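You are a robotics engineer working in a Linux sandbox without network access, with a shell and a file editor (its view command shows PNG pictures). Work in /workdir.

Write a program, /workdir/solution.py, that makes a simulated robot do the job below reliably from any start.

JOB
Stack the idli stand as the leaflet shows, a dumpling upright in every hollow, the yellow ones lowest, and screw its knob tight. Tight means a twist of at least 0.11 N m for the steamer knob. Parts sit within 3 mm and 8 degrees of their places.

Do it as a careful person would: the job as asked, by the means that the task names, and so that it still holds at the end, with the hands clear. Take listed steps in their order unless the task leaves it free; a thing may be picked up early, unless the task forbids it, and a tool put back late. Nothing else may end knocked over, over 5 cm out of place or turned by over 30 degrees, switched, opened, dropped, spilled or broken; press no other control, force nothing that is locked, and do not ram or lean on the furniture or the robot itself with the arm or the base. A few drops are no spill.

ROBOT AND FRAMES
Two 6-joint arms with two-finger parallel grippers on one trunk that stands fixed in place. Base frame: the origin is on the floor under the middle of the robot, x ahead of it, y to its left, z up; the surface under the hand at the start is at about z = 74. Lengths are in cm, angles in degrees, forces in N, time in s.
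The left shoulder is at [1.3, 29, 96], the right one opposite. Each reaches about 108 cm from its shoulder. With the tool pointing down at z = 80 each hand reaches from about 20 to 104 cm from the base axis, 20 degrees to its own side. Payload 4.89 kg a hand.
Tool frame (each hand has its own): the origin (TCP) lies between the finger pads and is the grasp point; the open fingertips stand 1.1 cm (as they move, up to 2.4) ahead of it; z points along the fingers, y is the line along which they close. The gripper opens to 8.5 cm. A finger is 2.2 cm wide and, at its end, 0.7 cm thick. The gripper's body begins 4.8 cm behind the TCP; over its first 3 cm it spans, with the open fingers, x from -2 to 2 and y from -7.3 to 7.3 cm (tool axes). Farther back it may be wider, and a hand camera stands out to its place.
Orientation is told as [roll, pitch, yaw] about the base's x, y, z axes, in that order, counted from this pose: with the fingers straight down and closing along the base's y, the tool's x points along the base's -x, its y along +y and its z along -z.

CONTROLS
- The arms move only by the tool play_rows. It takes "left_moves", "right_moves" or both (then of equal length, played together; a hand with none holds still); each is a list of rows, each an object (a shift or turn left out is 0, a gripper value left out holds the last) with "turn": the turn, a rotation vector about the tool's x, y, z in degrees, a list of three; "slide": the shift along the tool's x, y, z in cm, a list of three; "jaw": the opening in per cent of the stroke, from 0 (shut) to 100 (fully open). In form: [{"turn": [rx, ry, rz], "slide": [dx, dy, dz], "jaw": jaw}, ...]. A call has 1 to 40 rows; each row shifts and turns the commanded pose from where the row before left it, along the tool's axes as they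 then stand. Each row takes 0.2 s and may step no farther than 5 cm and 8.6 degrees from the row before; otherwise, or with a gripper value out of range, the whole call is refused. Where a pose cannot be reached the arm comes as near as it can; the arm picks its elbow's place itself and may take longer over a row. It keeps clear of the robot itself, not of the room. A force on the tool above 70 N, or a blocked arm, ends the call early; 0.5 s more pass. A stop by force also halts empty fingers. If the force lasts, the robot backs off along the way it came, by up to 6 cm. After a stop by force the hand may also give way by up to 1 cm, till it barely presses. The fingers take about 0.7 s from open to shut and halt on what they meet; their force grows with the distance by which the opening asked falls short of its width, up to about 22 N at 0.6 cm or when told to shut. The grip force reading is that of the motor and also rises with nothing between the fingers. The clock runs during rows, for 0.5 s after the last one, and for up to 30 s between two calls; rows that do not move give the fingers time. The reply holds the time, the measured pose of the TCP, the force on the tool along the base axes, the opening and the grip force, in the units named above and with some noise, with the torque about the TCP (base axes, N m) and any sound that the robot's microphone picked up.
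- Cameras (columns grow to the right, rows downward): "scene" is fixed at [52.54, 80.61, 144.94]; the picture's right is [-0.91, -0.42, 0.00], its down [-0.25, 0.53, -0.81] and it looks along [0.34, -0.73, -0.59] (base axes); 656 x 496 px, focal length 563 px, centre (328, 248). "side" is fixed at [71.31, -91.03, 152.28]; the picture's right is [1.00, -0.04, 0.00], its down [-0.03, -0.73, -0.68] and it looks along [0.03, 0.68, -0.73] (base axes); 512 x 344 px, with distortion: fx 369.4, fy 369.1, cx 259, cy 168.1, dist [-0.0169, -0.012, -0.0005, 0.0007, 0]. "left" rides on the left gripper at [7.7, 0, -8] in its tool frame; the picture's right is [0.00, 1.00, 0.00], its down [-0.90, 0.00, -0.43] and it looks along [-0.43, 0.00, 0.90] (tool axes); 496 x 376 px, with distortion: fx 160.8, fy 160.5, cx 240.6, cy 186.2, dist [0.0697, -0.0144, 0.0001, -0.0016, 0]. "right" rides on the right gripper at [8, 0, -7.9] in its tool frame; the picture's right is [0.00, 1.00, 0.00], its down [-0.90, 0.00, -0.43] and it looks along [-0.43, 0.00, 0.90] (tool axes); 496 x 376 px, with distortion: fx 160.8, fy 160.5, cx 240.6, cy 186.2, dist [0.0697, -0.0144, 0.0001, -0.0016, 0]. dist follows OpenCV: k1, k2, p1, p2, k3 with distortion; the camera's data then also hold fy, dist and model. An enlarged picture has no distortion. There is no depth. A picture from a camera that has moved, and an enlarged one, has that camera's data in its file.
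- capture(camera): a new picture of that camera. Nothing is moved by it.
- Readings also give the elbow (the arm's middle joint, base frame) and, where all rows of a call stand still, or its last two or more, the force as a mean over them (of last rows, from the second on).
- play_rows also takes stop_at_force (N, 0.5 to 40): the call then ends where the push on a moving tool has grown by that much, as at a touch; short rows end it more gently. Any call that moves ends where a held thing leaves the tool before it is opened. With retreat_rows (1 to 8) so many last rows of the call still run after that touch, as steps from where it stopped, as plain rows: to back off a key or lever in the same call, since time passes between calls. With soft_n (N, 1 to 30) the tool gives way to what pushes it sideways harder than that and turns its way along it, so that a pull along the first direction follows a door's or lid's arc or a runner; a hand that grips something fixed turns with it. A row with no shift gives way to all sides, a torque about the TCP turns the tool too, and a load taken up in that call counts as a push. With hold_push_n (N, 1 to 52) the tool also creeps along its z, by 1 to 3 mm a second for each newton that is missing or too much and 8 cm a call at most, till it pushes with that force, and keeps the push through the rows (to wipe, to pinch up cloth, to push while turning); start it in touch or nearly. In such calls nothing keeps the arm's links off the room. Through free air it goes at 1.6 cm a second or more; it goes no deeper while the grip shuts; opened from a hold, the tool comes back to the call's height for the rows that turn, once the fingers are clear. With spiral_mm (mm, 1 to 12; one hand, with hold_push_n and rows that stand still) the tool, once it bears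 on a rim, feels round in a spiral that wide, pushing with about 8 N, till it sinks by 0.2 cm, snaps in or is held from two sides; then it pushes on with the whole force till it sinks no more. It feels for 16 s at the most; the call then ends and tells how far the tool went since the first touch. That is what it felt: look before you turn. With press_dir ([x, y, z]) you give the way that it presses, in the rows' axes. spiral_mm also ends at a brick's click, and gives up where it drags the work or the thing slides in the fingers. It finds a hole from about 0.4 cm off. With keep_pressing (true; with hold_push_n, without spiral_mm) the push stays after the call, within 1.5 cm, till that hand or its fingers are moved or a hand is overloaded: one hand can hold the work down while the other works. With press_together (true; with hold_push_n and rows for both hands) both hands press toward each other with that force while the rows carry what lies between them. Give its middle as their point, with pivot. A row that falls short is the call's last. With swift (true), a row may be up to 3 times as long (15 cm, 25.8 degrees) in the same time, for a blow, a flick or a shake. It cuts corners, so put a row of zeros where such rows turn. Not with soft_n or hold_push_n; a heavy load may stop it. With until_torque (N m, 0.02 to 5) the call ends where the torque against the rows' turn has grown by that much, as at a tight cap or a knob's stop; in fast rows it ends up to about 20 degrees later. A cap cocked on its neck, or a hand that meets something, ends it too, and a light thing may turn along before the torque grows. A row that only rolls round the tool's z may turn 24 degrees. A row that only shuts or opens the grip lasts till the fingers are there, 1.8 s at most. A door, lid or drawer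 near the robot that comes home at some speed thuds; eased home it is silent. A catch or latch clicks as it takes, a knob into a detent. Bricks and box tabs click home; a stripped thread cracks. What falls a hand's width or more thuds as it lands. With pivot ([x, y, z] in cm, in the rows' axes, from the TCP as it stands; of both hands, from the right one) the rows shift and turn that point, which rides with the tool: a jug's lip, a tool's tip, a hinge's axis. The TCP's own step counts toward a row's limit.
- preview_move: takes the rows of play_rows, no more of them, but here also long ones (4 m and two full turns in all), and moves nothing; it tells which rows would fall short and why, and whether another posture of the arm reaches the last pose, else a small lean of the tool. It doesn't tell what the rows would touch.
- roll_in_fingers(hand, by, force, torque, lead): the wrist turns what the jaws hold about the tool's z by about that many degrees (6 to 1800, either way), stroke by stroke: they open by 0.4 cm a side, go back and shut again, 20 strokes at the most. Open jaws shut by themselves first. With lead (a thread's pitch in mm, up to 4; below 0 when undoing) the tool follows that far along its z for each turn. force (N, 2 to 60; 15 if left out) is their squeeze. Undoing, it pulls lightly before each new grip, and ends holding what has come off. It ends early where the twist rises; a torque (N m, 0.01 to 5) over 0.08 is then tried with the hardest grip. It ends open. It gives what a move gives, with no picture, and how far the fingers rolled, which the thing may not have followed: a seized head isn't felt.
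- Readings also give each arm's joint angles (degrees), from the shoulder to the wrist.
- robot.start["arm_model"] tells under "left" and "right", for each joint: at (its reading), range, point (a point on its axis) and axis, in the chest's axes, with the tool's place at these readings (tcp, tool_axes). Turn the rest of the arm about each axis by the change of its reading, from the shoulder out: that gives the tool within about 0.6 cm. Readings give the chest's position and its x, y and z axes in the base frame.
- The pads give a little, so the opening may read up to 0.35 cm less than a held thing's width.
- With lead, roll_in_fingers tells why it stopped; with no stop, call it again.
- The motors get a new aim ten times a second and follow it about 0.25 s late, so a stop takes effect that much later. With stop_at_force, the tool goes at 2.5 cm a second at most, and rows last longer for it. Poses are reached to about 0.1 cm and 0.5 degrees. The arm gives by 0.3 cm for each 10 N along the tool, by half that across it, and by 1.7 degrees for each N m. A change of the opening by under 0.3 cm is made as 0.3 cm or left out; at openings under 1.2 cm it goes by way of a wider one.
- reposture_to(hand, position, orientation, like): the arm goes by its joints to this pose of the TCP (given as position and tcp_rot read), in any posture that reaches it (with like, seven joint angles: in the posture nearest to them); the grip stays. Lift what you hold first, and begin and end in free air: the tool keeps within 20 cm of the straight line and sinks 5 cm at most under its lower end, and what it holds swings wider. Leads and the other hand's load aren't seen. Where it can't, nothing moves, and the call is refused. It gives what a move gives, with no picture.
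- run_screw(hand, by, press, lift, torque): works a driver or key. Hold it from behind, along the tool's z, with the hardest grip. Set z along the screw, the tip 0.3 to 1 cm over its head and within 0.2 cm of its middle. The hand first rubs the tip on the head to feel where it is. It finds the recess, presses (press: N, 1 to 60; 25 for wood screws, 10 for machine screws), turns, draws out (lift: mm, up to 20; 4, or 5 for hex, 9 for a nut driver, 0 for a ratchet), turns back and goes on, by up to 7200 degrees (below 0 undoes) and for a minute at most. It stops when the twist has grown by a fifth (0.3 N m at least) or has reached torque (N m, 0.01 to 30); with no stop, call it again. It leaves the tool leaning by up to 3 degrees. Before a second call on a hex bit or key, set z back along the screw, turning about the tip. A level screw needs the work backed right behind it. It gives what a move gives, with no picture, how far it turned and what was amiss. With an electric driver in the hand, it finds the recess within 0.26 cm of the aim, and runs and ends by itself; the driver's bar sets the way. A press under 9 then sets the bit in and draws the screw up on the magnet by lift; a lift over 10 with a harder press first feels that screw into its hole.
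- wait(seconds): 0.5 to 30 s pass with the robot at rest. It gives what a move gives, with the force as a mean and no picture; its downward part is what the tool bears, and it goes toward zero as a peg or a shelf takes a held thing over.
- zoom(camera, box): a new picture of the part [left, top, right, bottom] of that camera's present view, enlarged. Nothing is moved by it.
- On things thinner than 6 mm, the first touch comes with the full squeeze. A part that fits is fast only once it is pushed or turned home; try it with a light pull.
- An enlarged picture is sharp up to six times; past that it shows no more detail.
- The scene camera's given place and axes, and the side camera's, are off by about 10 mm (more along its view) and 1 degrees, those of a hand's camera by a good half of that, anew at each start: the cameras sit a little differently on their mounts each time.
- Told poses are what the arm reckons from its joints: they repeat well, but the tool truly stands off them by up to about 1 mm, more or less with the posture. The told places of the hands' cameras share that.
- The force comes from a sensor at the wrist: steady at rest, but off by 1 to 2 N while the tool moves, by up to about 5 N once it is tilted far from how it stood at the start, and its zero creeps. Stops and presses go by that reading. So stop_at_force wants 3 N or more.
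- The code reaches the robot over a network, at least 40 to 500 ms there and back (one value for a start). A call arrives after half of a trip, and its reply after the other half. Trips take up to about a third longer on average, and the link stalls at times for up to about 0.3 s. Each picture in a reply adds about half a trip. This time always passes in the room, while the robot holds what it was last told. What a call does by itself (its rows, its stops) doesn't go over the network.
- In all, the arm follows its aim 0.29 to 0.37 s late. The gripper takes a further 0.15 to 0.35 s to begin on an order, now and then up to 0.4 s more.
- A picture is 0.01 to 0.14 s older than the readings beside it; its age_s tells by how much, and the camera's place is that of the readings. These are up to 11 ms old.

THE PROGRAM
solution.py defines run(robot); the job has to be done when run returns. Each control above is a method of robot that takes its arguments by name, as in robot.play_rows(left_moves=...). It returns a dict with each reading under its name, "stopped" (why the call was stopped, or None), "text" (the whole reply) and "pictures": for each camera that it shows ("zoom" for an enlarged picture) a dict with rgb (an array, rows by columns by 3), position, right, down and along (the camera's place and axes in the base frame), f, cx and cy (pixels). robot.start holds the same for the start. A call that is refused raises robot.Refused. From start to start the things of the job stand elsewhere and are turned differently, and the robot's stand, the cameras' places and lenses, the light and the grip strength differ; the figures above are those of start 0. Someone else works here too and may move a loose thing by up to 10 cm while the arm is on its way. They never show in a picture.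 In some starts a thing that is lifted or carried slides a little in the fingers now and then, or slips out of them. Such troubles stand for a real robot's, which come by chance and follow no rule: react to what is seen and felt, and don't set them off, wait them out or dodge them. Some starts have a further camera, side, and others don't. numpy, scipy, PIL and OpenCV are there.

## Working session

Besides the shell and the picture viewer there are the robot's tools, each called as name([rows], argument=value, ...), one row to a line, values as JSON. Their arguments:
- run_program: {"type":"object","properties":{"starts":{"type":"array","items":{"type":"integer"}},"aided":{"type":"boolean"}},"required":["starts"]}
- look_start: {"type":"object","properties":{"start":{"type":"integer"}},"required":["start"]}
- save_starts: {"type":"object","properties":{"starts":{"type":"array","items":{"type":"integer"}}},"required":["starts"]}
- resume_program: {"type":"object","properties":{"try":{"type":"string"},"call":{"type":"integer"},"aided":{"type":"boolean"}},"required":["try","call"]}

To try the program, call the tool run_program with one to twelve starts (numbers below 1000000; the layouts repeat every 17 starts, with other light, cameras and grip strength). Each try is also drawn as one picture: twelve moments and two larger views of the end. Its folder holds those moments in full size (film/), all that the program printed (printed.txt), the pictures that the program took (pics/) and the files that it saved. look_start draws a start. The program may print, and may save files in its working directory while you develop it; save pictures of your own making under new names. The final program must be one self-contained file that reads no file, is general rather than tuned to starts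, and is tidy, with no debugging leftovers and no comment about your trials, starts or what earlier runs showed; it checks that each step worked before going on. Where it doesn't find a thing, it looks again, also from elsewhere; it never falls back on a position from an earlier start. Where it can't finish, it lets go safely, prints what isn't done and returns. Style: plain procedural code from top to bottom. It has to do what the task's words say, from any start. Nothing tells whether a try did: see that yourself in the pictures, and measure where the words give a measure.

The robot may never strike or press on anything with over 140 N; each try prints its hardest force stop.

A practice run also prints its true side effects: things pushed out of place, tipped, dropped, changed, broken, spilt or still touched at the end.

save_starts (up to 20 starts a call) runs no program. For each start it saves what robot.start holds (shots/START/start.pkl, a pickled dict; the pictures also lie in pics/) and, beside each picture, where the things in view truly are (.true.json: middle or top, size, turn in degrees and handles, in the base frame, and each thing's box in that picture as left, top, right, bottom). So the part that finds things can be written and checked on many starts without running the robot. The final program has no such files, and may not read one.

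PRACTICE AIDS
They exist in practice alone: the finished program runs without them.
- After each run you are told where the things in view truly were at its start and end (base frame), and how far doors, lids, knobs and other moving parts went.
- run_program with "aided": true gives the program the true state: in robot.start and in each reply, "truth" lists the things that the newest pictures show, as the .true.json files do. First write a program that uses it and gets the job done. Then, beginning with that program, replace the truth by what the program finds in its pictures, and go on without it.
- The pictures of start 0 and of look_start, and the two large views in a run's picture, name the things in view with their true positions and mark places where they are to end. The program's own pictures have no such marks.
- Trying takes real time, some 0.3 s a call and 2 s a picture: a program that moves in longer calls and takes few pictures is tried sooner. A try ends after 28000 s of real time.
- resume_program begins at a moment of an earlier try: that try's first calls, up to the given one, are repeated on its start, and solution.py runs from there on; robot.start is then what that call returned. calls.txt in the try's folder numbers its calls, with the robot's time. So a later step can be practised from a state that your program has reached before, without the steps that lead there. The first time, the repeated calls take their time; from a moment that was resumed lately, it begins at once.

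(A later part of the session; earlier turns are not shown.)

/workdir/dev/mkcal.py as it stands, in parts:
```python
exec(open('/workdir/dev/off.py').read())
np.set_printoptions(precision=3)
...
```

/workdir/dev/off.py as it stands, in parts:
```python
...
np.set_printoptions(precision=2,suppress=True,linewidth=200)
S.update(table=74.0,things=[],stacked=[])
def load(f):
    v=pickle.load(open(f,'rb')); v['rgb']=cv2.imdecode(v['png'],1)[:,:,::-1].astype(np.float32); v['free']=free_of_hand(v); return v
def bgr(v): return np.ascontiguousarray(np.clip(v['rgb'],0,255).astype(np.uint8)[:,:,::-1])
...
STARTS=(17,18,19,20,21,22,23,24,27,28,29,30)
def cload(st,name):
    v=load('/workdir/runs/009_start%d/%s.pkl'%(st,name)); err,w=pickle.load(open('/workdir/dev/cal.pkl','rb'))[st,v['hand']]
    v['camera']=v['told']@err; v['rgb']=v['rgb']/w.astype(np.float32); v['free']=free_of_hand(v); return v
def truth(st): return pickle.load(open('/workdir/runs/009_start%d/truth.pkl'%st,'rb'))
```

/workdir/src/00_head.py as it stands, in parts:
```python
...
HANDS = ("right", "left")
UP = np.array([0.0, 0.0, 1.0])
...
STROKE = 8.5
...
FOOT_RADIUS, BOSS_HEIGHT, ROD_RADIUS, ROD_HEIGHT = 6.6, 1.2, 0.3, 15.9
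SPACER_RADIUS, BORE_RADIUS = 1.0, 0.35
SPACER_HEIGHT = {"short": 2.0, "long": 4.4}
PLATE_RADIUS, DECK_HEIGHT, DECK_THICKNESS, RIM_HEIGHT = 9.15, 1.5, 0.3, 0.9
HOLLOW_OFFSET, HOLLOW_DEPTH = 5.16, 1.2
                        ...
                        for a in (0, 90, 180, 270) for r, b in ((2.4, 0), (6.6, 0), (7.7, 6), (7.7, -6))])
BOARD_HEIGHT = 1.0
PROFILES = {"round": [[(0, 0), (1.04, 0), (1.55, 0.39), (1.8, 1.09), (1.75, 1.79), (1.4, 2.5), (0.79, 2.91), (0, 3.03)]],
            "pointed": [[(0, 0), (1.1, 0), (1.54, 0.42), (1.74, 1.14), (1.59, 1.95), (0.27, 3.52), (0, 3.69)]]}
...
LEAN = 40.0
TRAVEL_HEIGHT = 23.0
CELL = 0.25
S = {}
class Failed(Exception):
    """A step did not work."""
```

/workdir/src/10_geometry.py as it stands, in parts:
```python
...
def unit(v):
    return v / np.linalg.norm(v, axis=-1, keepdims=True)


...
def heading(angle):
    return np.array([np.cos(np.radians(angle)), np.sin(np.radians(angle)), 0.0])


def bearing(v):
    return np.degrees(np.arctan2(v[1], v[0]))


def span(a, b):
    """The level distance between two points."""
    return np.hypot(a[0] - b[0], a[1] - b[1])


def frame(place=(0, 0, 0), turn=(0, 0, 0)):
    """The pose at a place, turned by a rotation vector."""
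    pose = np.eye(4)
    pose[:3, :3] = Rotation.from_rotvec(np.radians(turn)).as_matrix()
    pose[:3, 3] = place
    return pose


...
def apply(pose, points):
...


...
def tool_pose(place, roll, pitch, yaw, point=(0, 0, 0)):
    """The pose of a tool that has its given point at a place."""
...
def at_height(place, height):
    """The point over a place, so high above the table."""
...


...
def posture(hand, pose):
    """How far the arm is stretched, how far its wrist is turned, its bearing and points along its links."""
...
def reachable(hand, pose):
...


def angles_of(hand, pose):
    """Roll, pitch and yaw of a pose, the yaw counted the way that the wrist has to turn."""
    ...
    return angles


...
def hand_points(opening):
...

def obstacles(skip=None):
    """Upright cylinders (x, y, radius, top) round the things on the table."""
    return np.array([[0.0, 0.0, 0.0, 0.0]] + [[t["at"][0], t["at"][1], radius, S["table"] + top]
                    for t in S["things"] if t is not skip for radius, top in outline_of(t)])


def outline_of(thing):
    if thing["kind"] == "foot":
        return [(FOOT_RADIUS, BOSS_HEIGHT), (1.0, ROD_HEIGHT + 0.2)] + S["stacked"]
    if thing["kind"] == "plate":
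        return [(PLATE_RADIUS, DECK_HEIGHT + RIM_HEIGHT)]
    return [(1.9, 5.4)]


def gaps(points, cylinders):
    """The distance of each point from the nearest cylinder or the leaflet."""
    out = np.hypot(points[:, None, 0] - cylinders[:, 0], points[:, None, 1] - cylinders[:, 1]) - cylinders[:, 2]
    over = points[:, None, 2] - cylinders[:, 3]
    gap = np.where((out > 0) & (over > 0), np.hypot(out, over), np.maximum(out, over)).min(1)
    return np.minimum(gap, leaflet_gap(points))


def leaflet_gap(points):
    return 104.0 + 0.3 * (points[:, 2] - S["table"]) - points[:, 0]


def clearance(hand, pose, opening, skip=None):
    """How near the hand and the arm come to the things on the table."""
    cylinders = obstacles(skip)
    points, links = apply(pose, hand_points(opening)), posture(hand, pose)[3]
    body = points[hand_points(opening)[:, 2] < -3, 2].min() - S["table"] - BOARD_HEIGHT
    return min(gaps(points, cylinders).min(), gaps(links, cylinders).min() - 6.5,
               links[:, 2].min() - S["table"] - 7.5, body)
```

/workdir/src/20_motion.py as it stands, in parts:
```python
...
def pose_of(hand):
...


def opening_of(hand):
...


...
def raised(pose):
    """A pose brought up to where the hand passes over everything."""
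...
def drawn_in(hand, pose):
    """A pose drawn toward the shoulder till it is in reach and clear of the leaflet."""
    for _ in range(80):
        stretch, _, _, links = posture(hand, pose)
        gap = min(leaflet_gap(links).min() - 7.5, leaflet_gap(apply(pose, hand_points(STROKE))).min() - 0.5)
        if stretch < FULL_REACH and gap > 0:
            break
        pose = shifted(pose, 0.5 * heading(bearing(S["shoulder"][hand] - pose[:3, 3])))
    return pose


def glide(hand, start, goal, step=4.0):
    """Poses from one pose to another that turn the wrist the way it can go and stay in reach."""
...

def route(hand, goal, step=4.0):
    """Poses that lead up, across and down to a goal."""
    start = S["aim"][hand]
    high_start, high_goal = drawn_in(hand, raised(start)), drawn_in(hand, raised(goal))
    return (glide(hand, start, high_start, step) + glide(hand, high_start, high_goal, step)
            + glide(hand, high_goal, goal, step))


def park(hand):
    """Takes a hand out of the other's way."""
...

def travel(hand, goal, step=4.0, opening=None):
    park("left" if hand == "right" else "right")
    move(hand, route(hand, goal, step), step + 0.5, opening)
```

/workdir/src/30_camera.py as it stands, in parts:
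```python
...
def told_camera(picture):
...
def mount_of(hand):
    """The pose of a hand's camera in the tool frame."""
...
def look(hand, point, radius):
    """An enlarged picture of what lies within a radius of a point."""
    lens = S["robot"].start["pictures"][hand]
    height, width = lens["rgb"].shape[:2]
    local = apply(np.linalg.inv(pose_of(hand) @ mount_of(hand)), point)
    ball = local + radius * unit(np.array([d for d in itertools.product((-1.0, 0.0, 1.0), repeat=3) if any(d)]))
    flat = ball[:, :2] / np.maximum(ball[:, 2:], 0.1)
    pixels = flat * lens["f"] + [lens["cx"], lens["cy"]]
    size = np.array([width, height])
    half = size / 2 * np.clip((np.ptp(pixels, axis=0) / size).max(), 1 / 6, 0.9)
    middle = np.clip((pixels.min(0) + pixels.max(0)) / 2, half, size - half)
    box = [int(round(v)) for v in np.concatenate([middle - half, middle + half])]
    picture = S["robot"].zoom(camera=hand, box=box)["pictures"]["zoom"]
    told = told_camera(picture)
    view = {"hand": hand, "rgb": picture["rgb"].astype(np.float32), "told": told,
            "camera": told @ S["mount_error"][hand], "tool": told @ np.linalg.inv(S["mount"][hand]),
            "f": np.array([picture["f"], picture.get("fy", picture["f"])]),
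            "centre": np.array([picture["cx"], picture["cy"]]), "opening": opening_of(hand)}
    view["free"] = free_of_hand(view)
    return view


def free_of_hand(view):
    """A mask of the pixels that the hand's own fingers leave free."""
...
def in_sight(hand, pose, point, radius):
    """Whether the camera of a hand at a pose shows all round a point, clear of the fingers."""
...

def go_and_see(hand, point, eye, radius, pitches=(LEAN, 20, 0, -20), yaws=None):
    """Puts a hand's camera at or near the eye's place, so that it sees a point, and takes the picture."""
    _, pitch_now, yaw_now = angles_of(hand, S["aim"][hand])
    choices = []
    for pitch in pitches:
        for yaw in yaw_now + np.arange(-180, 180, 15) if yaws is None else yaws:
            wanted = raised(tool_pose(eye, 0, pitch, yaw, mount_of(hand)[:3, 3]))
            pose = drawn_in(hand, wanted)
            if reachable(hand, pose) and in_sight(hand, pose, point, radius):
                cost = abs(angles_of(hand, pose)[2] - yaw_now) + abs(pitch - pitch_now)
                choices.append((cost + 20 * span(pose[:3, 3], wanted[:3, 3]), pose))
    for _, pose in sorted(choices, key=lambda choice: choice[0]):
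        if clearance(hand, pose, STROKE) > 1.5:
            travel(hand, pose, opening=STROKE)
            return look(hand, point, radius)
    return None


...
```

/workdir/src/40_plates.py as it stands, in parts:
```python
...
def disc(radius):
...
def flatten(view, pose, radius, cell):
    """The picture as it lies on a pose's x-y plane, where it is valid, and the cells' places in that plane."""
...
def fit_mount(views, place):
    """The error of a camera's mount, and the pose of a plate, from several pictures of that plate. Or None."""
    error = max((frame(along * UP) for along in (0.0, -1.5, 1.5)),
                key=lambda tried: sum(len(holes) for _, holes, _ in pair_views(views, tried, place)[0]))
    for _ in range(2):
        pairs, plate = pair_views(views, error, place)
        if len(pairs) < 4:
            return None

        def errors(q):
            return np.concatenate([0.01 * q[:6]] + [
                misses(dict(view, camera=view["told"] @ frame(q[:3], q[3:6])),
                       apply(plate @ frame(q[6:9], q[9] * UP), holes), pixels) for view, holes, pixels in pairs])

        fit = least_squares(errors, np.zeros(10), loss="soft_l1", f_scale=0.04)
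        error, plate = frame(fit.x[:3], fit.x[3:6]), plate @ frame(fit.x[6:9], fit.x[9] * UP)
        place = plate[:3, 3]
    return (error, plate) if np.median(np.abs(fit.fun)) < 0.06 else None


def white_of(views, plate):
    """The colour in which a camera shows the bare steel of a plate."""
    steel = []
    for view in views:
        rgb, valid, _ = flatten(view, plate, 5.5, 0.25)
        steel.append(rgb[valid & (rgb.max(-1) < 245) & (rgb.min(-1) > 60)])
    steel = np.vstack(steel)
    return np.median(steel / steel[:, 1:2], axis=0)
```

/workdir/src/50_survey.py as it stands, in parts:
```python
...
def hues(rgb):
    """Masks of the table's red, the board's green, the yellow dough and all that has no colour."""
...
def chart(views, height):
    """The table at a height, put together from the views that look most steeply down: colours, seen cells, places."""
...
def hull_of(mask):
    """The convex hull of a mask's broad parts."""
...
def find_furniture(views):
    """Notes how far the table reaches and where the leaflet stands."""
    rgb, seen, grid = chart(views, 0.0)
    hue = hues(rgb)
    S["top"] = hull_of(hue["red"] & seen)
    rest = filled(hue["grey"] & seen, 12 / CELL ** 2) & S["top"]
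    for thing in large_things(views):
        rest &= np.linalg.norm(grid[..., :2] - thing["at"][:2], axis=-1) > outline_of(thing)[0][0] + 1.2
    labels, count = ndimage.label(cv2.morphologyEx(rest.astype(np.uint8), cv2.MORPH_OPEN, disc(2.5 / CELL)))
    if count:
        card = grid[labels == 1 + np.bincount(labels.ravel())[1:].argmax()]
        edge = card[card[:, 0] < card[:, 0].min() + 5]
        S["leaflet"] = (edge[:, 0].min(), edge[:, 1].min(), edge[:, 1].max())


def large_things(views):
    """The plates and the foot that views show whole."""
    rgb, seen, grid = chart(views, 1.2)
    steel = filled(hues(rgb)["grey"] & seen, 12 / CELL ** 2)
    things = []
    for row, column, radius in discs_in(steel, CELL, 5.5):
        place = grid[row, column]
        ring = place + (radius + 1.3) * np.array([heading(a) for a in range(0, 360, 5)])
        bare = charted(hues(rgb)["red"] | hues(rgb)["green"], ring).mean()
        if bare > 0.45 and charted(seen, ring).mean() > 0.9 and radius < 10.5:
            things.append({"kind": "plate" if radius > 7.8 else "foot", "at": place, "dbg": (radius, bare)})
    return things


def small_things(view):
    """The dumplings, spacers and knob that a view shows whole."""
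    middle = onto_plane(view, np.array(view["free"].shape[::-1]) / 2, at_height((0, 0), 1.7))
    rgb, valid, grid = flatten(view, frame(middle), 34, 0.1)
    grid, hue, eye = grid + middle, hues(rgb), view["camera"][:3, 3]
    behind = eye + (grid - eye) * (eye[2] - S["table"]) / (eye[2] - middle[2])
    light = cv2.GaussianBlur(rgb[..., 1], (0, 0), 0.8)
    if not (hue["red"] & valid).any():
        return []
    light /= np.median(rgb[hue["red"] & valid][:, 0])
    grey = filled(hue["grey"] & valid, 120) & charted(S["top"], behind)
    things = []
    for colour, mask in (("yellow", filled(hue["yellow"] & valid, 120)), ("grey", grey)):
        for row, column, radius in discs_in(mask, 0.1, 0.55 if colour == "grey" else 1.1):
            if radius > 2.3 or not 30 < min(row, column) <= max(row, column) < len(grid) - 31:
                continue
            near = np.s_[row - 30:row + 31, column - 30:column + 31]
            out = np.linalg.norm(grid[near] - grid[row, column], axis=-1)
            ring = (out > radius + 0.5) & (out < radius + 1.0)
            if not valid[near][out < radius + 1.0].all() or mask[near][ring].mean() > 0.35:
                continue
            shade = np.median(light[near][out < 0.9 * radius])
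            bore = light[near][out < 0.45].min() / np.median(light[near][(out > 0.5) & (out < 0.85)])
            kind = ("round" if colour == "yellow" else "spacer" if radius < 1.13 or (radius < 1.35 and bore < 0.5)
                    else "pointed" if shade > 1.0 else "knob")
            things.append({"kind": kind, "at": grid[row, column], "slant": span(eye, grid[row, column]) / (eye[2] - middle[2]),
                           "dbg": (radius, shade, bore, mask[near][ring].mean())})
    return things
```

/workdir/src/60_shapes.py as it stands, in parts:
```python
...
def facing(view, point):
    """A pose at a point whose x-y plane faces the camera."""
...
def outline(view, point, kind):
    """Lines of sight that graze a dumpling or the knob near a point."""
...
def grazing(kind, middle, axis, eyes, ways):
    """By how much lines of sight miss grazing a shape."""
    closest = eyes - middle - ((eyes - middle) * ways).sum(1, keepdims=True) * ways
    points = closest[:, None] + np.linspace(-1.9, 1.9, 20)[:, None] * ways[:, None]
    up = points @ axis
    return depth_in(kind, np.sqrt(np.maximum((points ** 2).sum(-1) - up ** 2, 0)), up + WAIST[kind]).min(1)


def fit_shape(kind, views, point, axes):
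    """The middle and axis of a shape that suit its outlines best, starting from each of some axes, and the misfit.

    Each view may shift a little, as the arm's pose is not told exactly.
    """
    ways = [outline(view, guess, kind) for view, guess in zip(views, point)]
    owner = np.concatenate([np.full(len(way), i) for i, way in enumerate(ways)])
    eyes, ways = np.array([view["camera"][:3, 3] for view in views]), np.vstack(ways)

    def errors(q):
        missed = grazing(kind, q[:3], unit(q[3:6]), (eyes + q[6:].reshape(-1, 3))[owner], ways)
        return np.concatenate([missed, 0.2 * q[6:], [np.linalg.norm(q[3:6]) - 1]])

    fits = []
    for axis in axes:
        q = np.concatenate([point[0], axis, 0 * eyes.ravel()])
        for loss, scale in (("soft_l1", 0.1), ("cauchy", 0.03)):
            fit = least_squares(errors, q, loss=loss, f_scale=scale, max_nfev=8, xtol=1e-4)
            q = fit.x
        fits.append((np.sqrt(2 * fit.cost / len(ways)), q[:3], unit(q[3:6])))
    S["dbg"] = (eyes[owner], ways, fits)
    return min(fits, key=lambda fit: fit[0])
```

View /tmp/v0.png

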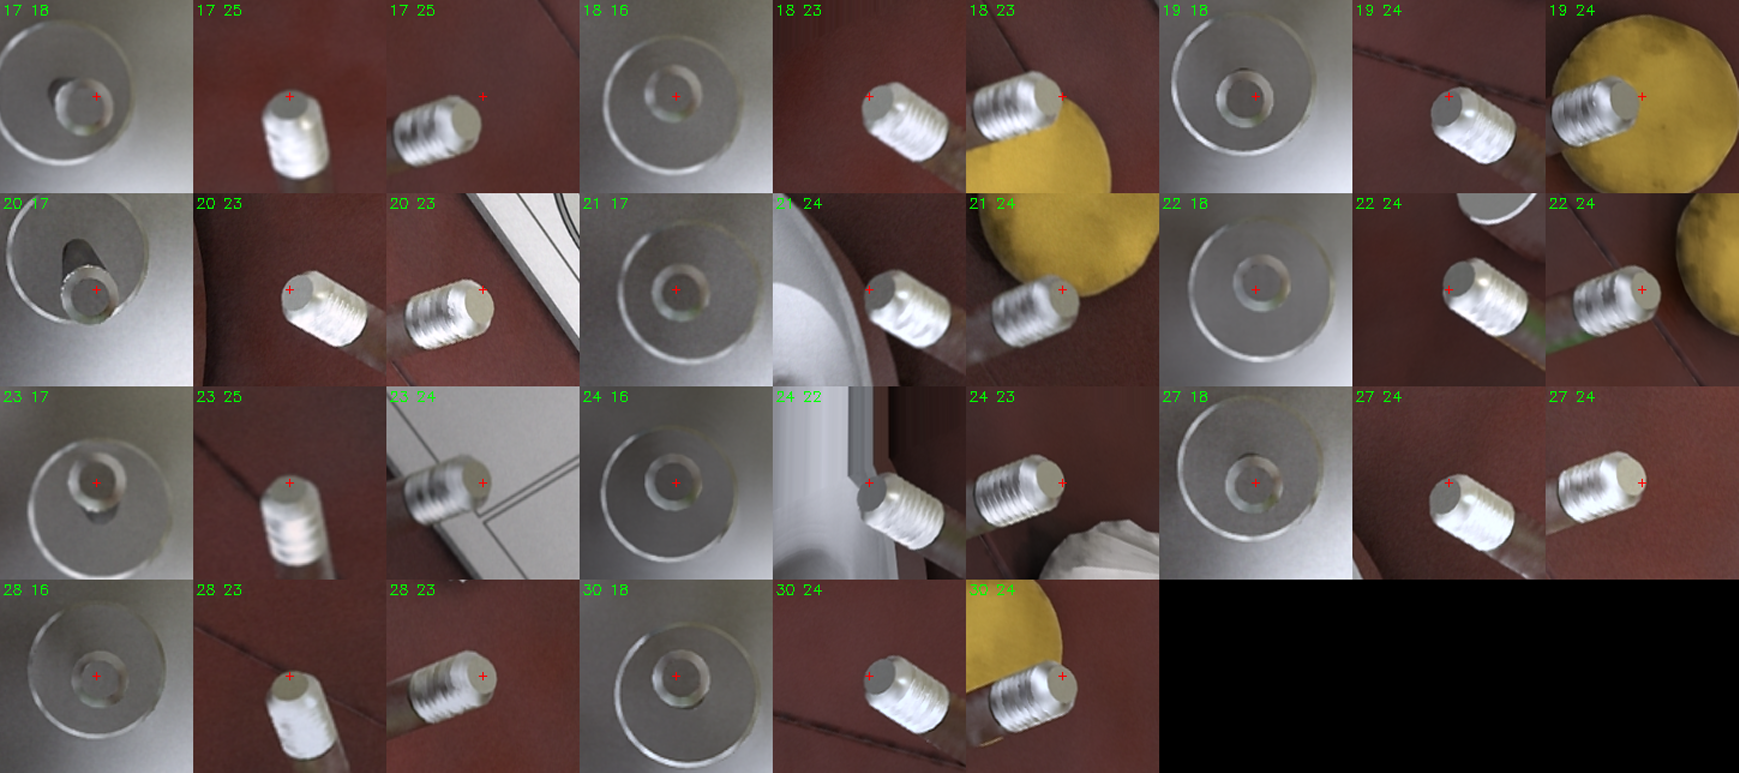

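```bash
cd /workdir; ls runs/005_start14 runs/005_start14/pics runs/004_start14/pics | head -60; cat > /tmp/c.py <<'E'
import cv2,glob,numpy as np
fs=sorted(glob.glob('runs/005_start14/pics/*zoom*.png'))[:8]
ims=[cv2.resize(cv2.imread(f),(400,300)) for f in fs]
while len(ims)%4: ims.append(ims[0]*0)
cv2.imwrite('/tmp/v0.png',np.vstack([np.hstack(ims[i:i+4]) for i in range(0,len(ims),4)]))
E
python3 /tmp/c.py
```

```text
runs/004_start14/pics:
000_left.json
000_left.png
000_right.json
000_right.png
000_scene.json
000_scene.png
000_side.json
000_side.png
021_zoom.json
021_zoom.png
023_zoom.json
023_zoom.png
026_zoom.json
026_zoom.png
028_zoom.json
028_zoom.png
030_zoom.json
030_zoom.png
050_right.json
050_right.png
066_zoom.json
066_zoom.png
091_zoom.json
091_zoom.png
096_zoom.json
096_zoom.png

runs/005_start14:
a0.pkl
a0.png
a1.pkl
a1.png
a2.pkl
a2.png
a3.pkl
a3.png
a4.pkl
a4.png
a5.pkl
a5.png
a6.pkl
a6.png
a7.pkl
a7.png
a8.pkl
a8.png
a9.pkl
a9.png
b0.pkl
b0.png
b1.pkl
b1.png
calls.txt
film
film.png
pics
printed.txt
solution.py
```

View /tmp/v0.png

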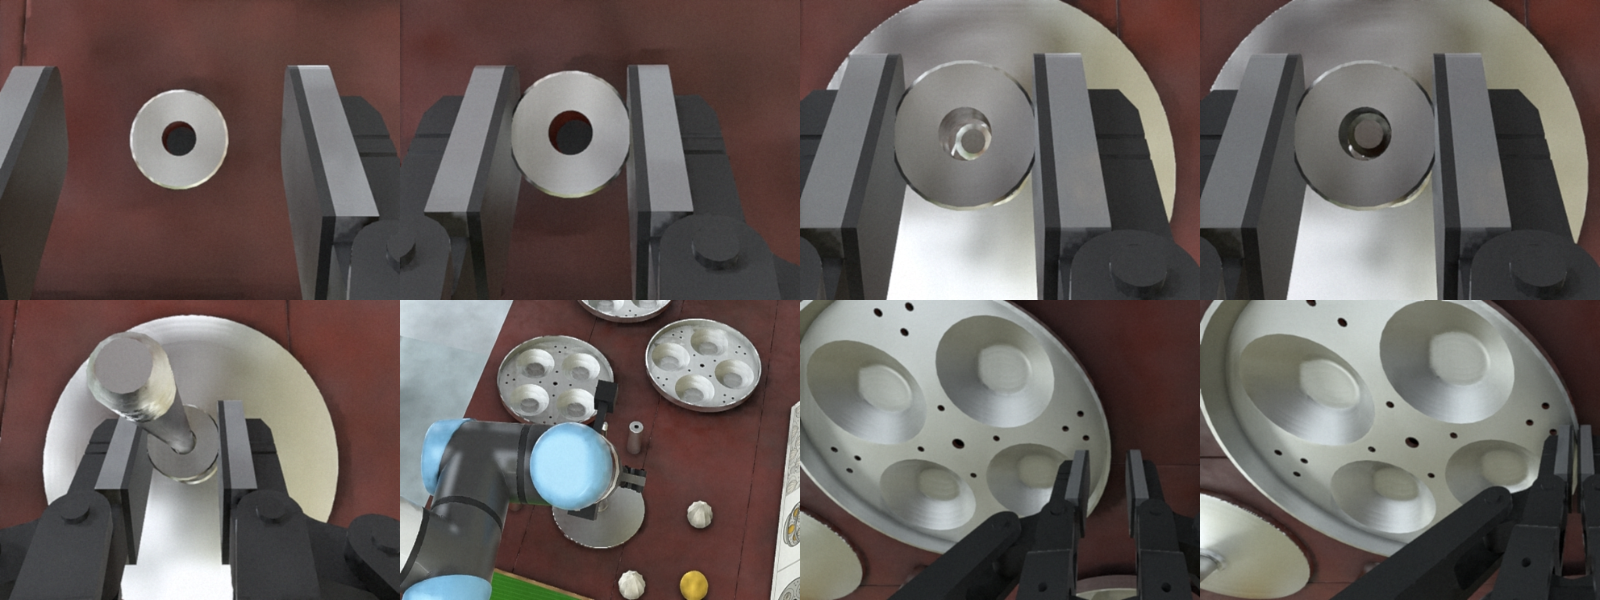

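```bash
cd /workdir; python3 - <<'E'
s=open('src/10_geometry.py').read()
i=s.index('def obstacles')
s=s[:i]+'''def outline_of(thing):
    """Upright cylinders round a thing, as (x, y, radius, height)."""
    x, y = thing["at"][:2]
    if thing["kind"] == "plate":
        return [(x, y, PLATE_RADIUS, DECK_HEIGHT + RIM_HEIGHT)]
    if thing["kind"] != "foot":
        return [(x, y, 1.9 if thing["kind"] in PROFILES else 1.5, 5.4)]
    return [(x, y, FOOT_RADIUS, BOSS_HEIGHT), (x, y, SPACER_RADIUS, S["stack"]), (x, y, ROD_RADIUS, ROD_HEIGHT)]


def obstacles(skip):
    """Upright cylinders (x, y, radius, z of the top) round the things on the table and on the stand."""
    cylinders = [(0.0, 0.0, 0.0, 0.0)] + [part for thing in S["things"] if thing is not skip for part in outline_of(thing)]
    if S["tiers"]:
        deck = S["tiers"][-1]["deck"]
        cylinders.append((*S["foot"]["at"][:2], PLATE_RADIUS, deck + (0.0 if skip == "hollow" else RIM_HEIGHT) - 3 * (skip == "hollow")))
        for index in S["tiers"][-1]["filled"]:
            cylinders += [(*hollow(index)[:2], 1.9, deck + 1.2), (*hollow(index)[:2], 1.0, deck + 2.4)]
    return np.array(cylinders) + [0, 0, 0, S["table"]]


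def hollow(index):
    """The middle of the bottom of a hollow of the top plate."""
    tier = S["tiers"][-1]
    return at_height(S["foot"]["at"], tier["deck"] - HOLLOW_DEPTH) + HOLLOW_OFFSET * heading(tier["yaw"] + 45 + 90 * index)


def outside(out, over):
    """The distance from a body, given the distances from its side and its top."""
    return np.where((out > 0) & (over > 0), np.hypot(out, over), np.maximum(out, over))


def leaflet_gap(points):
    if "leaflet" not in S:
        return np.full(len(points), np.inf)
    front, right, left = S["leaflet"]
    height = points[:, 2] - S["table"]
    beside = np.maximum(right - points[:, 1], points[:, 1] - left)
    return outside(outside(front + LEAFLET_SLOPE * height - points[:, 0], beside), height - LEAFLET_HEIGHT)


def board_gap(points):
    if "board" not in S:
        return np.full(len(points), np.inf)
    pose, half = S["board"]
    local = apply(np.linalg.inv(pose), points)
    return outside((np.abs(local[:, :2]) - half).max(1), local[:, 2])


def gaps(points, skip=None):
    """The distance of each point from the nearest thing."""
    cylinders = obstacles(skip)
    out = np.hypot(points[:, None, 0] - cylinders[:, 0], points[:, None, 1] - cylinders[:, 1]) - cylinders[:, 2]
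    return np.minimum(outside(out, points[:, None, 2] - cylinders[:, 3]).min(1), leaflet_gap(points))


def clearance(hand, pose, opening, skip=None):
    """How near the hand and the arm come to the things on the table. The fingertips may come near the table."""
    local, links = hand_points(opening), posture(hand, pose)[3]
    points = apply(pose, local)
    ground = np.minimum(points[:, 2] - S["table"], board_gap(points)) + np.where(local[:, 2] > -1.5, 0.6, -0.2)
    return min(gaps(points, skip).min(), ground.min(), gaps(links, skip).min() - 6.5, links[:, 2].min() - S["table"] - 7.5)


def apart(hand, pose, other_pose):
    """How near an arm comes to the other one."""
    mine, other = (np.vstack([posture(h, p)[3], apply(p, [(0, 0, -2), (0, 0, -9), (5, 0, -10)])])
                   for h, p in ((hand, pose), (other_hand(hand), other_pose)))
    return np.linalg.norm(mine[:, None] - other, axis=2).min() - 13.0


def other_hand(hand):
    return HANDS[1 - HANDS.index(hand)]
'''
open('src/10_geometry.py','w').write(s)

s=open('src/00_head.py').read()
s=s.replace('BOARD_HEIGHT = 1.0\n','BOARD_HEIGHT, LEAFLET_HEIGHT, LEAFLET_SLOPE = 1.0, 32.0, 0.25\n')
s=s.replace('BORE_RADIUS = 1.0, 0.35','BORE_RADIUS = 1.0, 0.37')
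open('src/00_head.py','w').write(s)

s=open('src/20_motion.py').read()
s=s.replace('''        gap = min(leaflet_gap(links).min() - 7.5, leaflet_gap(apply(pose, hand_points(STROKE))).min() - 0.5)''',
'''        points = apply(pose, np.vstack([hand_points(STROKE), S["load"][hand]]))
        gap = min(leaflet_gap(links).min() - 7.0, leaflet_gap(points).min() - 1.0)''')
s=s.replace('''def travel(hand, goal, step=4.0, opening=None):
    park("left" if hand == "right" else "right")
''','''def travel(hand, goal, step=4.0, opening=None, beside=False):
    """Goes to a pose over the things. The other hand makes room, unless this one is to work beside it."""
    if not beside:
        park(other_hand(hand))
''')
s=s.replace('''def route(hand, goal, step=4.0):
    """Poses that lead up, across and down to a goal."""
    start = S["aim"][hand]
    high_start, high_goal = drawn_in(hand, raised(start)), drawn_in(hand, raised(goal))
    return (glide(hand, start, high_start, step) + glide(hand, high_start, high_goal, step)
            + glide(hand, high_goal, goal, step))''','''def route(hand, goal, step=4.0):
    """Poses that lead up, across and down to a goal."""
    start = S["aim"][hand]
    stops = [start, drawn_in(hand, raised(start)), drawn_in(hand, raised(goal)), goal]
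    return [pose for a, b in zip(stops, stops[1:]) if not np.allclose(a, b) for pose in glide(hand, a, b, step)] or [goal]''')
open('src/20_motion.py','w').write(s)

s=open('src/30_camera.py').read()
s=s.replace('''    view = {"hand": hand, "rgb": picture["rgb"].astype(np.float32), "told": told,
            "camera": told @ S["mount_error"][hand], "tool": told @ np.linalg.inv(S["mount"][hand]),
            "f": np.array([picture["f"], picture.get("fy", picture["f"])]),
            "centre": np.array([picture["cx"], picture["cy"]]), "opening": opening_of(hand)}
    view["free"] = free_of_hand(view)
    return view
''','''    return corrected({"hand": hand, "raw": picture["rgb"], "told": told, "tool": told @ np.linalg.inv(S["mount"][hand]),
                      "f": np.array([picture["f"], picture.get("fy", picture["f"])]),
                      "centre": np.array([picture["cx"], picture["cy"]]), "opening": opening_of(hand)})


def corrected(view):
    """A view with what is known by now of its camera's mount and colour cast."""
    view = dict(view, camera=view["told"] @ S["mount_error"][view["hand"]],
                rgb=(view["raw"] / S["white"][view["hand"]]).astype(np.float32))
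    return dict(view, free=free_of_hand(view))
''')
i=s.index('def go_and_see')
s=s[:i]+'''def viewpoint(hand, point, eye, radius, pitches=(LEAN, 20, 0), yaws=None, other_poses=()):
    """A pose that puts a hand's camera at or near the eye's place and shows a point, or None."""
    _, pitch_now, yaw_now = angles_of(hand, S["aim"][hand])
    choices = []
    for pitch in pitches:
        for yaw in yaw_now + np.arange(-180, 180, 20) if yaws is None else yaws:
            wanted = tool_pose(eye, 0, pitch, yaw, mount_of(hand)[:3, 3])
            pose = drawn_in(hand, wanted)
            if reachable(hand, pose) and in_sight(hand, pose, point, radius):
                room = min([12.0] + [apart(hand, pose, other) for other in other_poses])
                cost = abs(angles_of(hand, pose)[2] - yaw_now) + abs(pitch - pitch_now) - 30 * room
                choices += [(cost + 30 * span(pose[:3, 3], wanted[:3, 3]), pose)] if room > 1 else []
    for _, pose in sorted(choices, key=lambda choice: choice[0]):
        if all(clearance(hand, step, STROKE) > 1.5 for step in (pose, drawn_in(hand, raised(pose)))):
            return pose
    return None


def go_and_see(hand, point, eye, radius, **options):
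    """Takes a picture of a point from the eye's place or near it. None if the hand cannot get there."""
    pose = viewpoint(hand, point, eye, radius, **options)
    if pose is None:
        return None
    travel(hand, pose, opening=STROKE, beside="other_poses" in options)
    return look(hand, point, radius)


def set_up(robot):
    start = robot.start
    S.clear()
    S.update(robot=robot, reply=start, table=74.0, things=[], tiers=[], stack=BOSS_HEIGHT,
             shoulder={}, aim={}, mount={}, mount_error={}, white={}, load={})
    for hand in HANDS:
        S["shoulder"][hand] = np.add(start["chest position"], start["arm_model"][hand]["point"][0])
        S["aim"][hand] = pose_of(hand)
        S["mount"][hand] = np.linalg.inv(pose_of(hand)) @ told_camera(start["pictures"][hand])
        S["mount_error"][hand], S["white"][hand], S["load"][hand] = np.eye(4), np.ones(3), np.zeros((0, 3))
'''
open('src/30_camera.py','w').write(s)

s=open('src/40_plates.py').read()
i=s.index('def white_of')
s=s[:i]+'''def white_of(colours):
    """The colour cast of the pale ones among some pixels."""
    colours = np.reshape(colours, (-1, 3)).astype(float)
    low, high = colours.min(1), colours.max(1)
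    pale = colours[(low > 80) & (high < 245) & (high < 1.4 * low)]
    return np.median(pale / pale[:, 1:2], axis=0) if len(pale) > 100 else np.ones(3)


def calibrate(hand, place):
    """Finds how a hand's camera truly sits, and its colour cast, from pictures of a plate all round. True if it did."""
    way = bearing(place - S["shoulder"][hand]) + (9 if hand == "left" else -9)
    views = []
    for turn, pitch in ((140, 45), (70, 10), (0, -15), (0, 10), (-70, 10), (-140, 45)):
        along = (tool_pose(place, 0, pitch + 8, way + turn) @ mount_of(hand))[:3, 2]
        eye = place - along * max(34, (TRAVEL_HEIGHT + 11) / -along[2])
        views.append(go_and_see(hand, place, eye, PLATE_RADIUS + 1.5, pitches=[pitch], yaws=[way + turn]))
    views = [view for view in views if view is not None]
    found = fit_mount(views, place)
    if found is None:
        return False
    S["mount_error"][hand], plate = found
    S["white"][hand] *= white_of([flatten(corrected(view), plate, 5.5, 0.25)[0] for view in views])
    S.setdefault("decks", []).append(plate[2, 3])
    return True
'''
s=s.replace('''    return (error, plate) if np.median(np.abs(fit.fun)) < 0.06 else None''','''    return (error, plate) if np.percentile(np.abs(fit.fun), 90) < 0.12 else None''')
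open('src/40_plates.py','w').write(s)

s=open('src/50_survey.py').read()
s=s.replace('''> outline_of(thing)[0][0] + 1.2''','''> outline_of(thing)[0][2] + 1.2''')
s=s.replace('''            kind = ("round" if colour == "yellow" else "spacer" if radius < 1.13 or (radius < 1.35 and bore < 0.5)
                    else "pointed" if shade > 1.0 else "knob")
            things.append({"kind": kind, "at": grid[row, column], "slant": span(eye, grid[row, column]) / (eye[2] - middle[2]),
                           "dbg": (radius, shade, bore, mask[near][ring].mean())})
    return things
''','''            kind = ("round" if colour == "yellow" else "spacer" if radius < 1.4 and bore < 0.5
                    else "knob" if shade < 1.05 and 0.9 < radius < 1.6 else "pointed" if radius > 1.3 else "stray")
            if not behind_stand(eye, grid[row, column], 0.5):
                things.append({"kind": kind, "at": grid[row, column]})
    return things


def behind_stand(eye, point, margin):
    """Whether the stand, as it is stacked by now, comes within a margin of the line of sight to a point."""
    if "foot" not in S:
        return False
    line = np.linspace(point, eye, 80)
    out, height = np.hypot(*(line - S["foot"]["at"])[:, :2].T) - margin, line[:, 2] - S["table"]
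    plates = S["tiers"][-1]["deck"] + RIM_HEIGHT if S["tiers"] else 0.0
    return bool((((out < SPACER_RADIUS) & (height < ROD_HEIGHT + 2)) | ((out < PLATE_RADIUS) & (height < plates))).any())


def note_board(views):
    rgb, seen, grid = chart(views, BOARD_HEIGHT)
    S["green"] = np.where(seen, hues(rgb)["green"] & S["top"], S.get("green", False))
    cells = grid[hull_of(cv2.morphologyEx(S["green"].astype(np.uint8), cv2.MORPH_CLOSE, disc(2 / CELL)))]
    if len(cells):
        middle, size, turn = cv2.minAreaRect(cells[:, :2].astype(np.float32))
        S["board"] = (frame(at_height(middle, BOARD_HEIGHT), turn * UP), np.array(size) / 2 + 0.9)


def note_things(found, gone):
    """Takes found things into the list. Listed things that were not found again are dropped where gone says so."""
    kept = []
    for thing in found:
        twins = [old for old in S["things"] if old["kind"] == thing["kind"] and span(old["at"], thing["at"]) < 2.6]
        if not twins:
            S["things"].append(thing)
        twin = min(twins, key=lambda old: span(old["at"], thing["at"]), default=thing)
        if not any(twin is other for other in kept):
            twin["at"] = thing["at"]
            kept.append(twin)
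    S["things"] = [old for old in S["things"]
                   if old["kind"] == "foot" or any(old is other for other in kept) or not gone(old)]


def loose_plates(views):
    return [thing for thing in large_things(views)
            if thing["kind"] == "plate" and not (S["tiers"] and span(thing["at"], S["foot"]["at"]) < 8)]


def survey_views(shift=(0, 0)):
    """Pictures of the whole table, from above everything that stands on it."""
    views = []
    for hand, spots in (("left", ((70, 14), (70, 40), (98, 40), (98, 14))),
                        ("right", ((70, -12), (70, -36), (70, -60), (98, -60), (98, -36), (98, -12)))):
        for x, y in np.add(spots, shift):
            eye = at_height((x - (20 if x < 84 else 8), y), LEAFLET_HEIGHT + 14)
            views.append(go_and_see(hand, at_height((x, y), 2), eye, 19, pitches=(0, 20, 40)))
    return [view for view in views if view is not None]


def take_stock(views):
    """Lists the things anew from pictures of the whole table."""
    find_furniture(views)
    note_board(views)
    found = [(span(view["camera"][:3, 3], thing["at"]), thing) for view in views for thing in small_things(view)]
    note_things(loose_plates(views) + [thing for _, thing in sorted(found, key=lambda pair: pair[0])], lambda old: True)


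def scan(hand, place, radius=16):
    """Looks at the table round a place from above, and brings the list of things up to date there."""
    place = at_height(place, 1.7)
    lean = heading(bearing(place - S["foot"]["at"])) * (10 if S["tiers"] and span(place, S["foot"]["at"]) < 16 else 0)
    view = go_and_see(hand, place, at_height(place + lean - [4, 0, 0], 2.2 * radius + 2), radius, pitches=(20, 0, 40))
    if view is None:
        raise Failed("the %s hand cannot look at %s" % (hand, np.round(place)))
    note_board([view])
    note_things(loose_plates([view]) + small_things(view),
                lambda old: span(old["at"], place) < (radius - 12 if old["kind"] == "plate" else radius - 4))
    return view


def get_bearings():
    """Surveys the table, calibrates both hand cameras on a plate and lists the things."""
    done = set()
    for shift in ((0, 0), (-5, 8), (4, -8)):
        views = survey_views(shift)
        for hand in set(HANDS) - done:
            S["white"][hand] = white_of(np.vstack([view["raw"] for view in views if view["hand"] == hand]))
        views = [corrected(view) for view in views]
        find_furniture(views)
        plates = sorted(loose_plates(views), key=lambda plate: np.linalg.norm(plate["at"][:2]))
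        for hand in HANDS:
            if hand not in done and plates and calibrate(hand, at_height(plates[0]["at"], DECK_HEIGHT)):
                done.add(hand)
        views = [corrected(view) for view in views]
        feet = [thing for thing in large_things(views) if thing["kind"] == "foot"]
        if len(done) == 2 and feet:
            S["table"] = np.mean(S["decks"]) - DECK_HEIGHT
            S["foot"] = feet[0]
            S["things"] = [S["foot"]]
            take_stock(views)
            return
    raise Failed("the foot or the plates were not found")
''')
s=s.replace(', "dbg": (radius, bare)})','})')
open('src/50_survey.py','w').write(s)

s=open('src/60_shapes.py').read()
i=s.index('def fit_shape')
s=s[:i]+'''def meeting(eyes, ways):
    """The point nearest to some lines."""
    across = np.eye(3) - ways[:, :, None] * ways[:, None]
    return np.linalg.lstsq(across.sum(0), np.einsum("nij,nj->i", across, eyes), rcond=None)[0]


def fit_shape(kind, views, guesses, axes):
    """Fits a shape to its outlines, starting from each of some axes: the misfit, the axis, and its middle in each view."""
    ways = [outline(view, guess, kind) for view, guess in zip(views, guesses)]
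    if min(len(way) for way in ways) < 20:
        return None
    owner = np.concatenate([np.full(len(way), i) for i, way in enumerate(ways)])
    eyes, ways = np.array([view["camera"][:3, 3] for view in views])[owner], np.vstack(ways)
    planes = np.array([facing(view, guess) for view, guess in zip(views, guesses)])

    def middles(q):
        return planes[:, :3, 3] + np.einsum("nij,nj->ni", planes[:, :3, :2], q[3:].reshape(-1, 2))

    def errors(q):
        return np.append(grazing(kind, middles(q)[owner], unit(q[:3]), eyes, ways), np.linalg.norm(q[:3]) - 1)

    fits, shifts = [], np.zeros(2 * len(views))
    for axis in axes:
        q = np.append(axis, shifts)
        for loss, scale in (("soft_l1", 0.06), ("cauchy", 0.03)):
            fit = least_squares(errors, q, loss=loss, f_scale=scale, max_nfev=10, xtol=1e-4)
            q = fit.x
        shifts = q[3:]
        fits.append((np.sqrt(2 * fit.cost / len(ways)), unit(q[:3]), middles(q)))
    S["dbg"] = fits
    return min(fits, key=lambda fit: fit[0])


def rings(view, pose, radii, reach, cell):
    """Finds concentric circles on a pose's x-y plane within reach of its middle: their middle, and a score up to 1."""
    rgb, valid, grid = flatten(view, pose, max(radii) + reach + 4 * cell, cell)
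    light = cv2.GaussianBlur(np.sqrt(rgb[..., 1] + 5), (0, 0), 1.2)
    dx, dy = (cv2.Sobel(light, cv2.CV_32F, *order) / 8 * cv2.erode(valid.astype(np.uint8), disc(2)) for order in ((1, 0), (0, 1)))
    soft = dx * dx + dy * dy + 0.05 ** 2
    ticks = np.arange(-int(max(radii) / cell + 3), int(max(radii) / cell + 3) + 1)
    angle, out = np.arctan2(ticks[:, None], ticks), np.hypot(ticks[:, None], ticks)
    band = sum(np.exp(-(out - radius / cell) ** 2 / 2) / radius for radius in radii)
    score = sum(cv2.filter2D(field / soft, -1, (band * wave(2 * angle) / band.sum()).astype(np.float32))
                for field, wave in ((dx * dx - dy * dy, np.cos), (2 * dx * dy, np.sin)))
    score[np.linalg.norm(grid, axis=-1) > reach] = -1
    top = np.maximum(score - 0.93 * score.max(), 0)
    top *= np.linalg.norm(grid - grid.reshape(-1, 3)[score.argmax()], axis=-1) < 4 * cell
    return apply(pose, (grid * top[..., None]).sum((0, 1)) / max(top.sum(), 1e-9)), float(score.max())
'''
s=s.replace('''    closest = eyes - middle - ((eyes - middle) * ways).sum(1, keepdims=True) * ways''','''    closest = eyes - middle - ((eyes - middle) * ways).sum(1, keepdims=True) * ways''')
open('src/60_shapes.py','w').write(s)

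s=open('dev/off.py').read()
s=s.replace("S.update(table=74.0,things=[],stacked=[])","S.update(table=74.0,things=[],tiers=[],stack=1.2,load={h:np.zeros((0,3)) for h in HANDS},shoulder={'left':np.array([1.3,29,96]),'right':np.array([1.3,-29,96])})")
s=s.replace("v['rgb']=cv2.imdecode(v['png'],1)[:,:,::-1].astype(np.float32);","v['raw']=cv2.imdecode(v['png'],1)[:,:,::-1]; v['rgb']=(v['raw']/v.get('white',1)).astype(np.float32);")
open('dev/off.py','w').write(s)
E
cat > /tmp/a.py <<'E'
exec(open('/workdir/dev/off.py').read())
import time
for st in STARTS:
    F=[t for t in truth(st) if 'foot' in t['name']][0]['centre']
    v=cload(st,'f0'); t0=time.time()
    out=[rings(v,frame(at_height(F,h)),[r],6,0.08) for h,r in ((0.1,6.6),(0.3,6.6),(0.3,6.5))]
    v=cload(st,'f1'); o2=[rings(v,frame(at_height(out[0][0],15.85)),r,0.4,0.0125) for r in ([0.18,0.3],[0.18],[0.3],[0.19,0.29])]
    print(st,[round(o[1],2) for o in out],out[0][0][:2]-F[:2],'tip',[round(o[1],2) for o in o2],o2[0][0][:2]-out[0][0][:2],o2[1][0][:2]-o2[2][0][:2],round(time.time()-t0,2))
E
python3 /tmp/a.py
```

```text
17 [0.98, 0.98, 0.95] [-0.2  -0.01] tip [0.65, 0.61, 0.7, 0.59] [ 0.03 -0.01] [ 0.01 -0.01] 0.1
18 [0.99, 0.99, 0.97] [-0.03  0.06] tip [0.66, 0.59, 0.73, 0.61] [ 0.03 -0.01] [0. 0.] 0.1
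19 [0.98, 0.98, 0.96] [-0.14  0.06] tip [0.74, 0.69, 0.79, 0.72] [ 0.03 -0.  ] [ 0. -0.] 0.11
20 [0.98, 0.98, 0.96] [-0.12  0.04] tip [0.65, 0.58, 0.77, 0.65] [ 0.02 -0.02] [-0.01 -0.02] 0.1
21 [0.98, 0.98, 0.94] [-0.04 -0.05] tip [0.8, 0.86, 0.76, 0.76] [ 0.06 -0.01] [0.   0.02] 0.1
22 [0.98, 0.98, 0.95] [0.08 0.04] tip [0.61, 0.59, 0.71, 0.63] [ 0.01 -0.03] [-0.01  0.04] 0.1
23 [0.98, 0.98, 0.95] [-0.02  0.07] tip [0.67, 0.77, 0.6, 0.6] [ 0.03 -0.06] [0.01 0.  ] 0.1
24 [0.98, 0.98, 0.96] [-0.04  0.04] tip [0.73, 0.75, 0.73, 0.73] [ 0.03 -0.01] [0.   0.01] 0.1
27 [0.98, 0.98, 0.94] [-0.06  0.06] tip [0.6, 0.53, 0.68, 0.59] [ 0.04 -0.06] [-0.    0.01] 0.1
28 [0.98, 0.98, 0.95] [-0.03 -0.04] tip [0.48, 0.37, 0.59, 0.45] [ 0.02 -0.01] [0.01 0.01] 0.1
29 [0.8, 0.79, 0.78] [-4.67  2.37] tip [0.0, 0.0, 0.0, 0.0] [ 0. -0.] [-0.  0.] 0.1
30 [0.98, 0.98, 0.96] [-0.   -0.01] tip [0.75, 0.68, 0.83, 0.74] [ 0.03 -0.04] [ 0.   -0.01] 0.11
```

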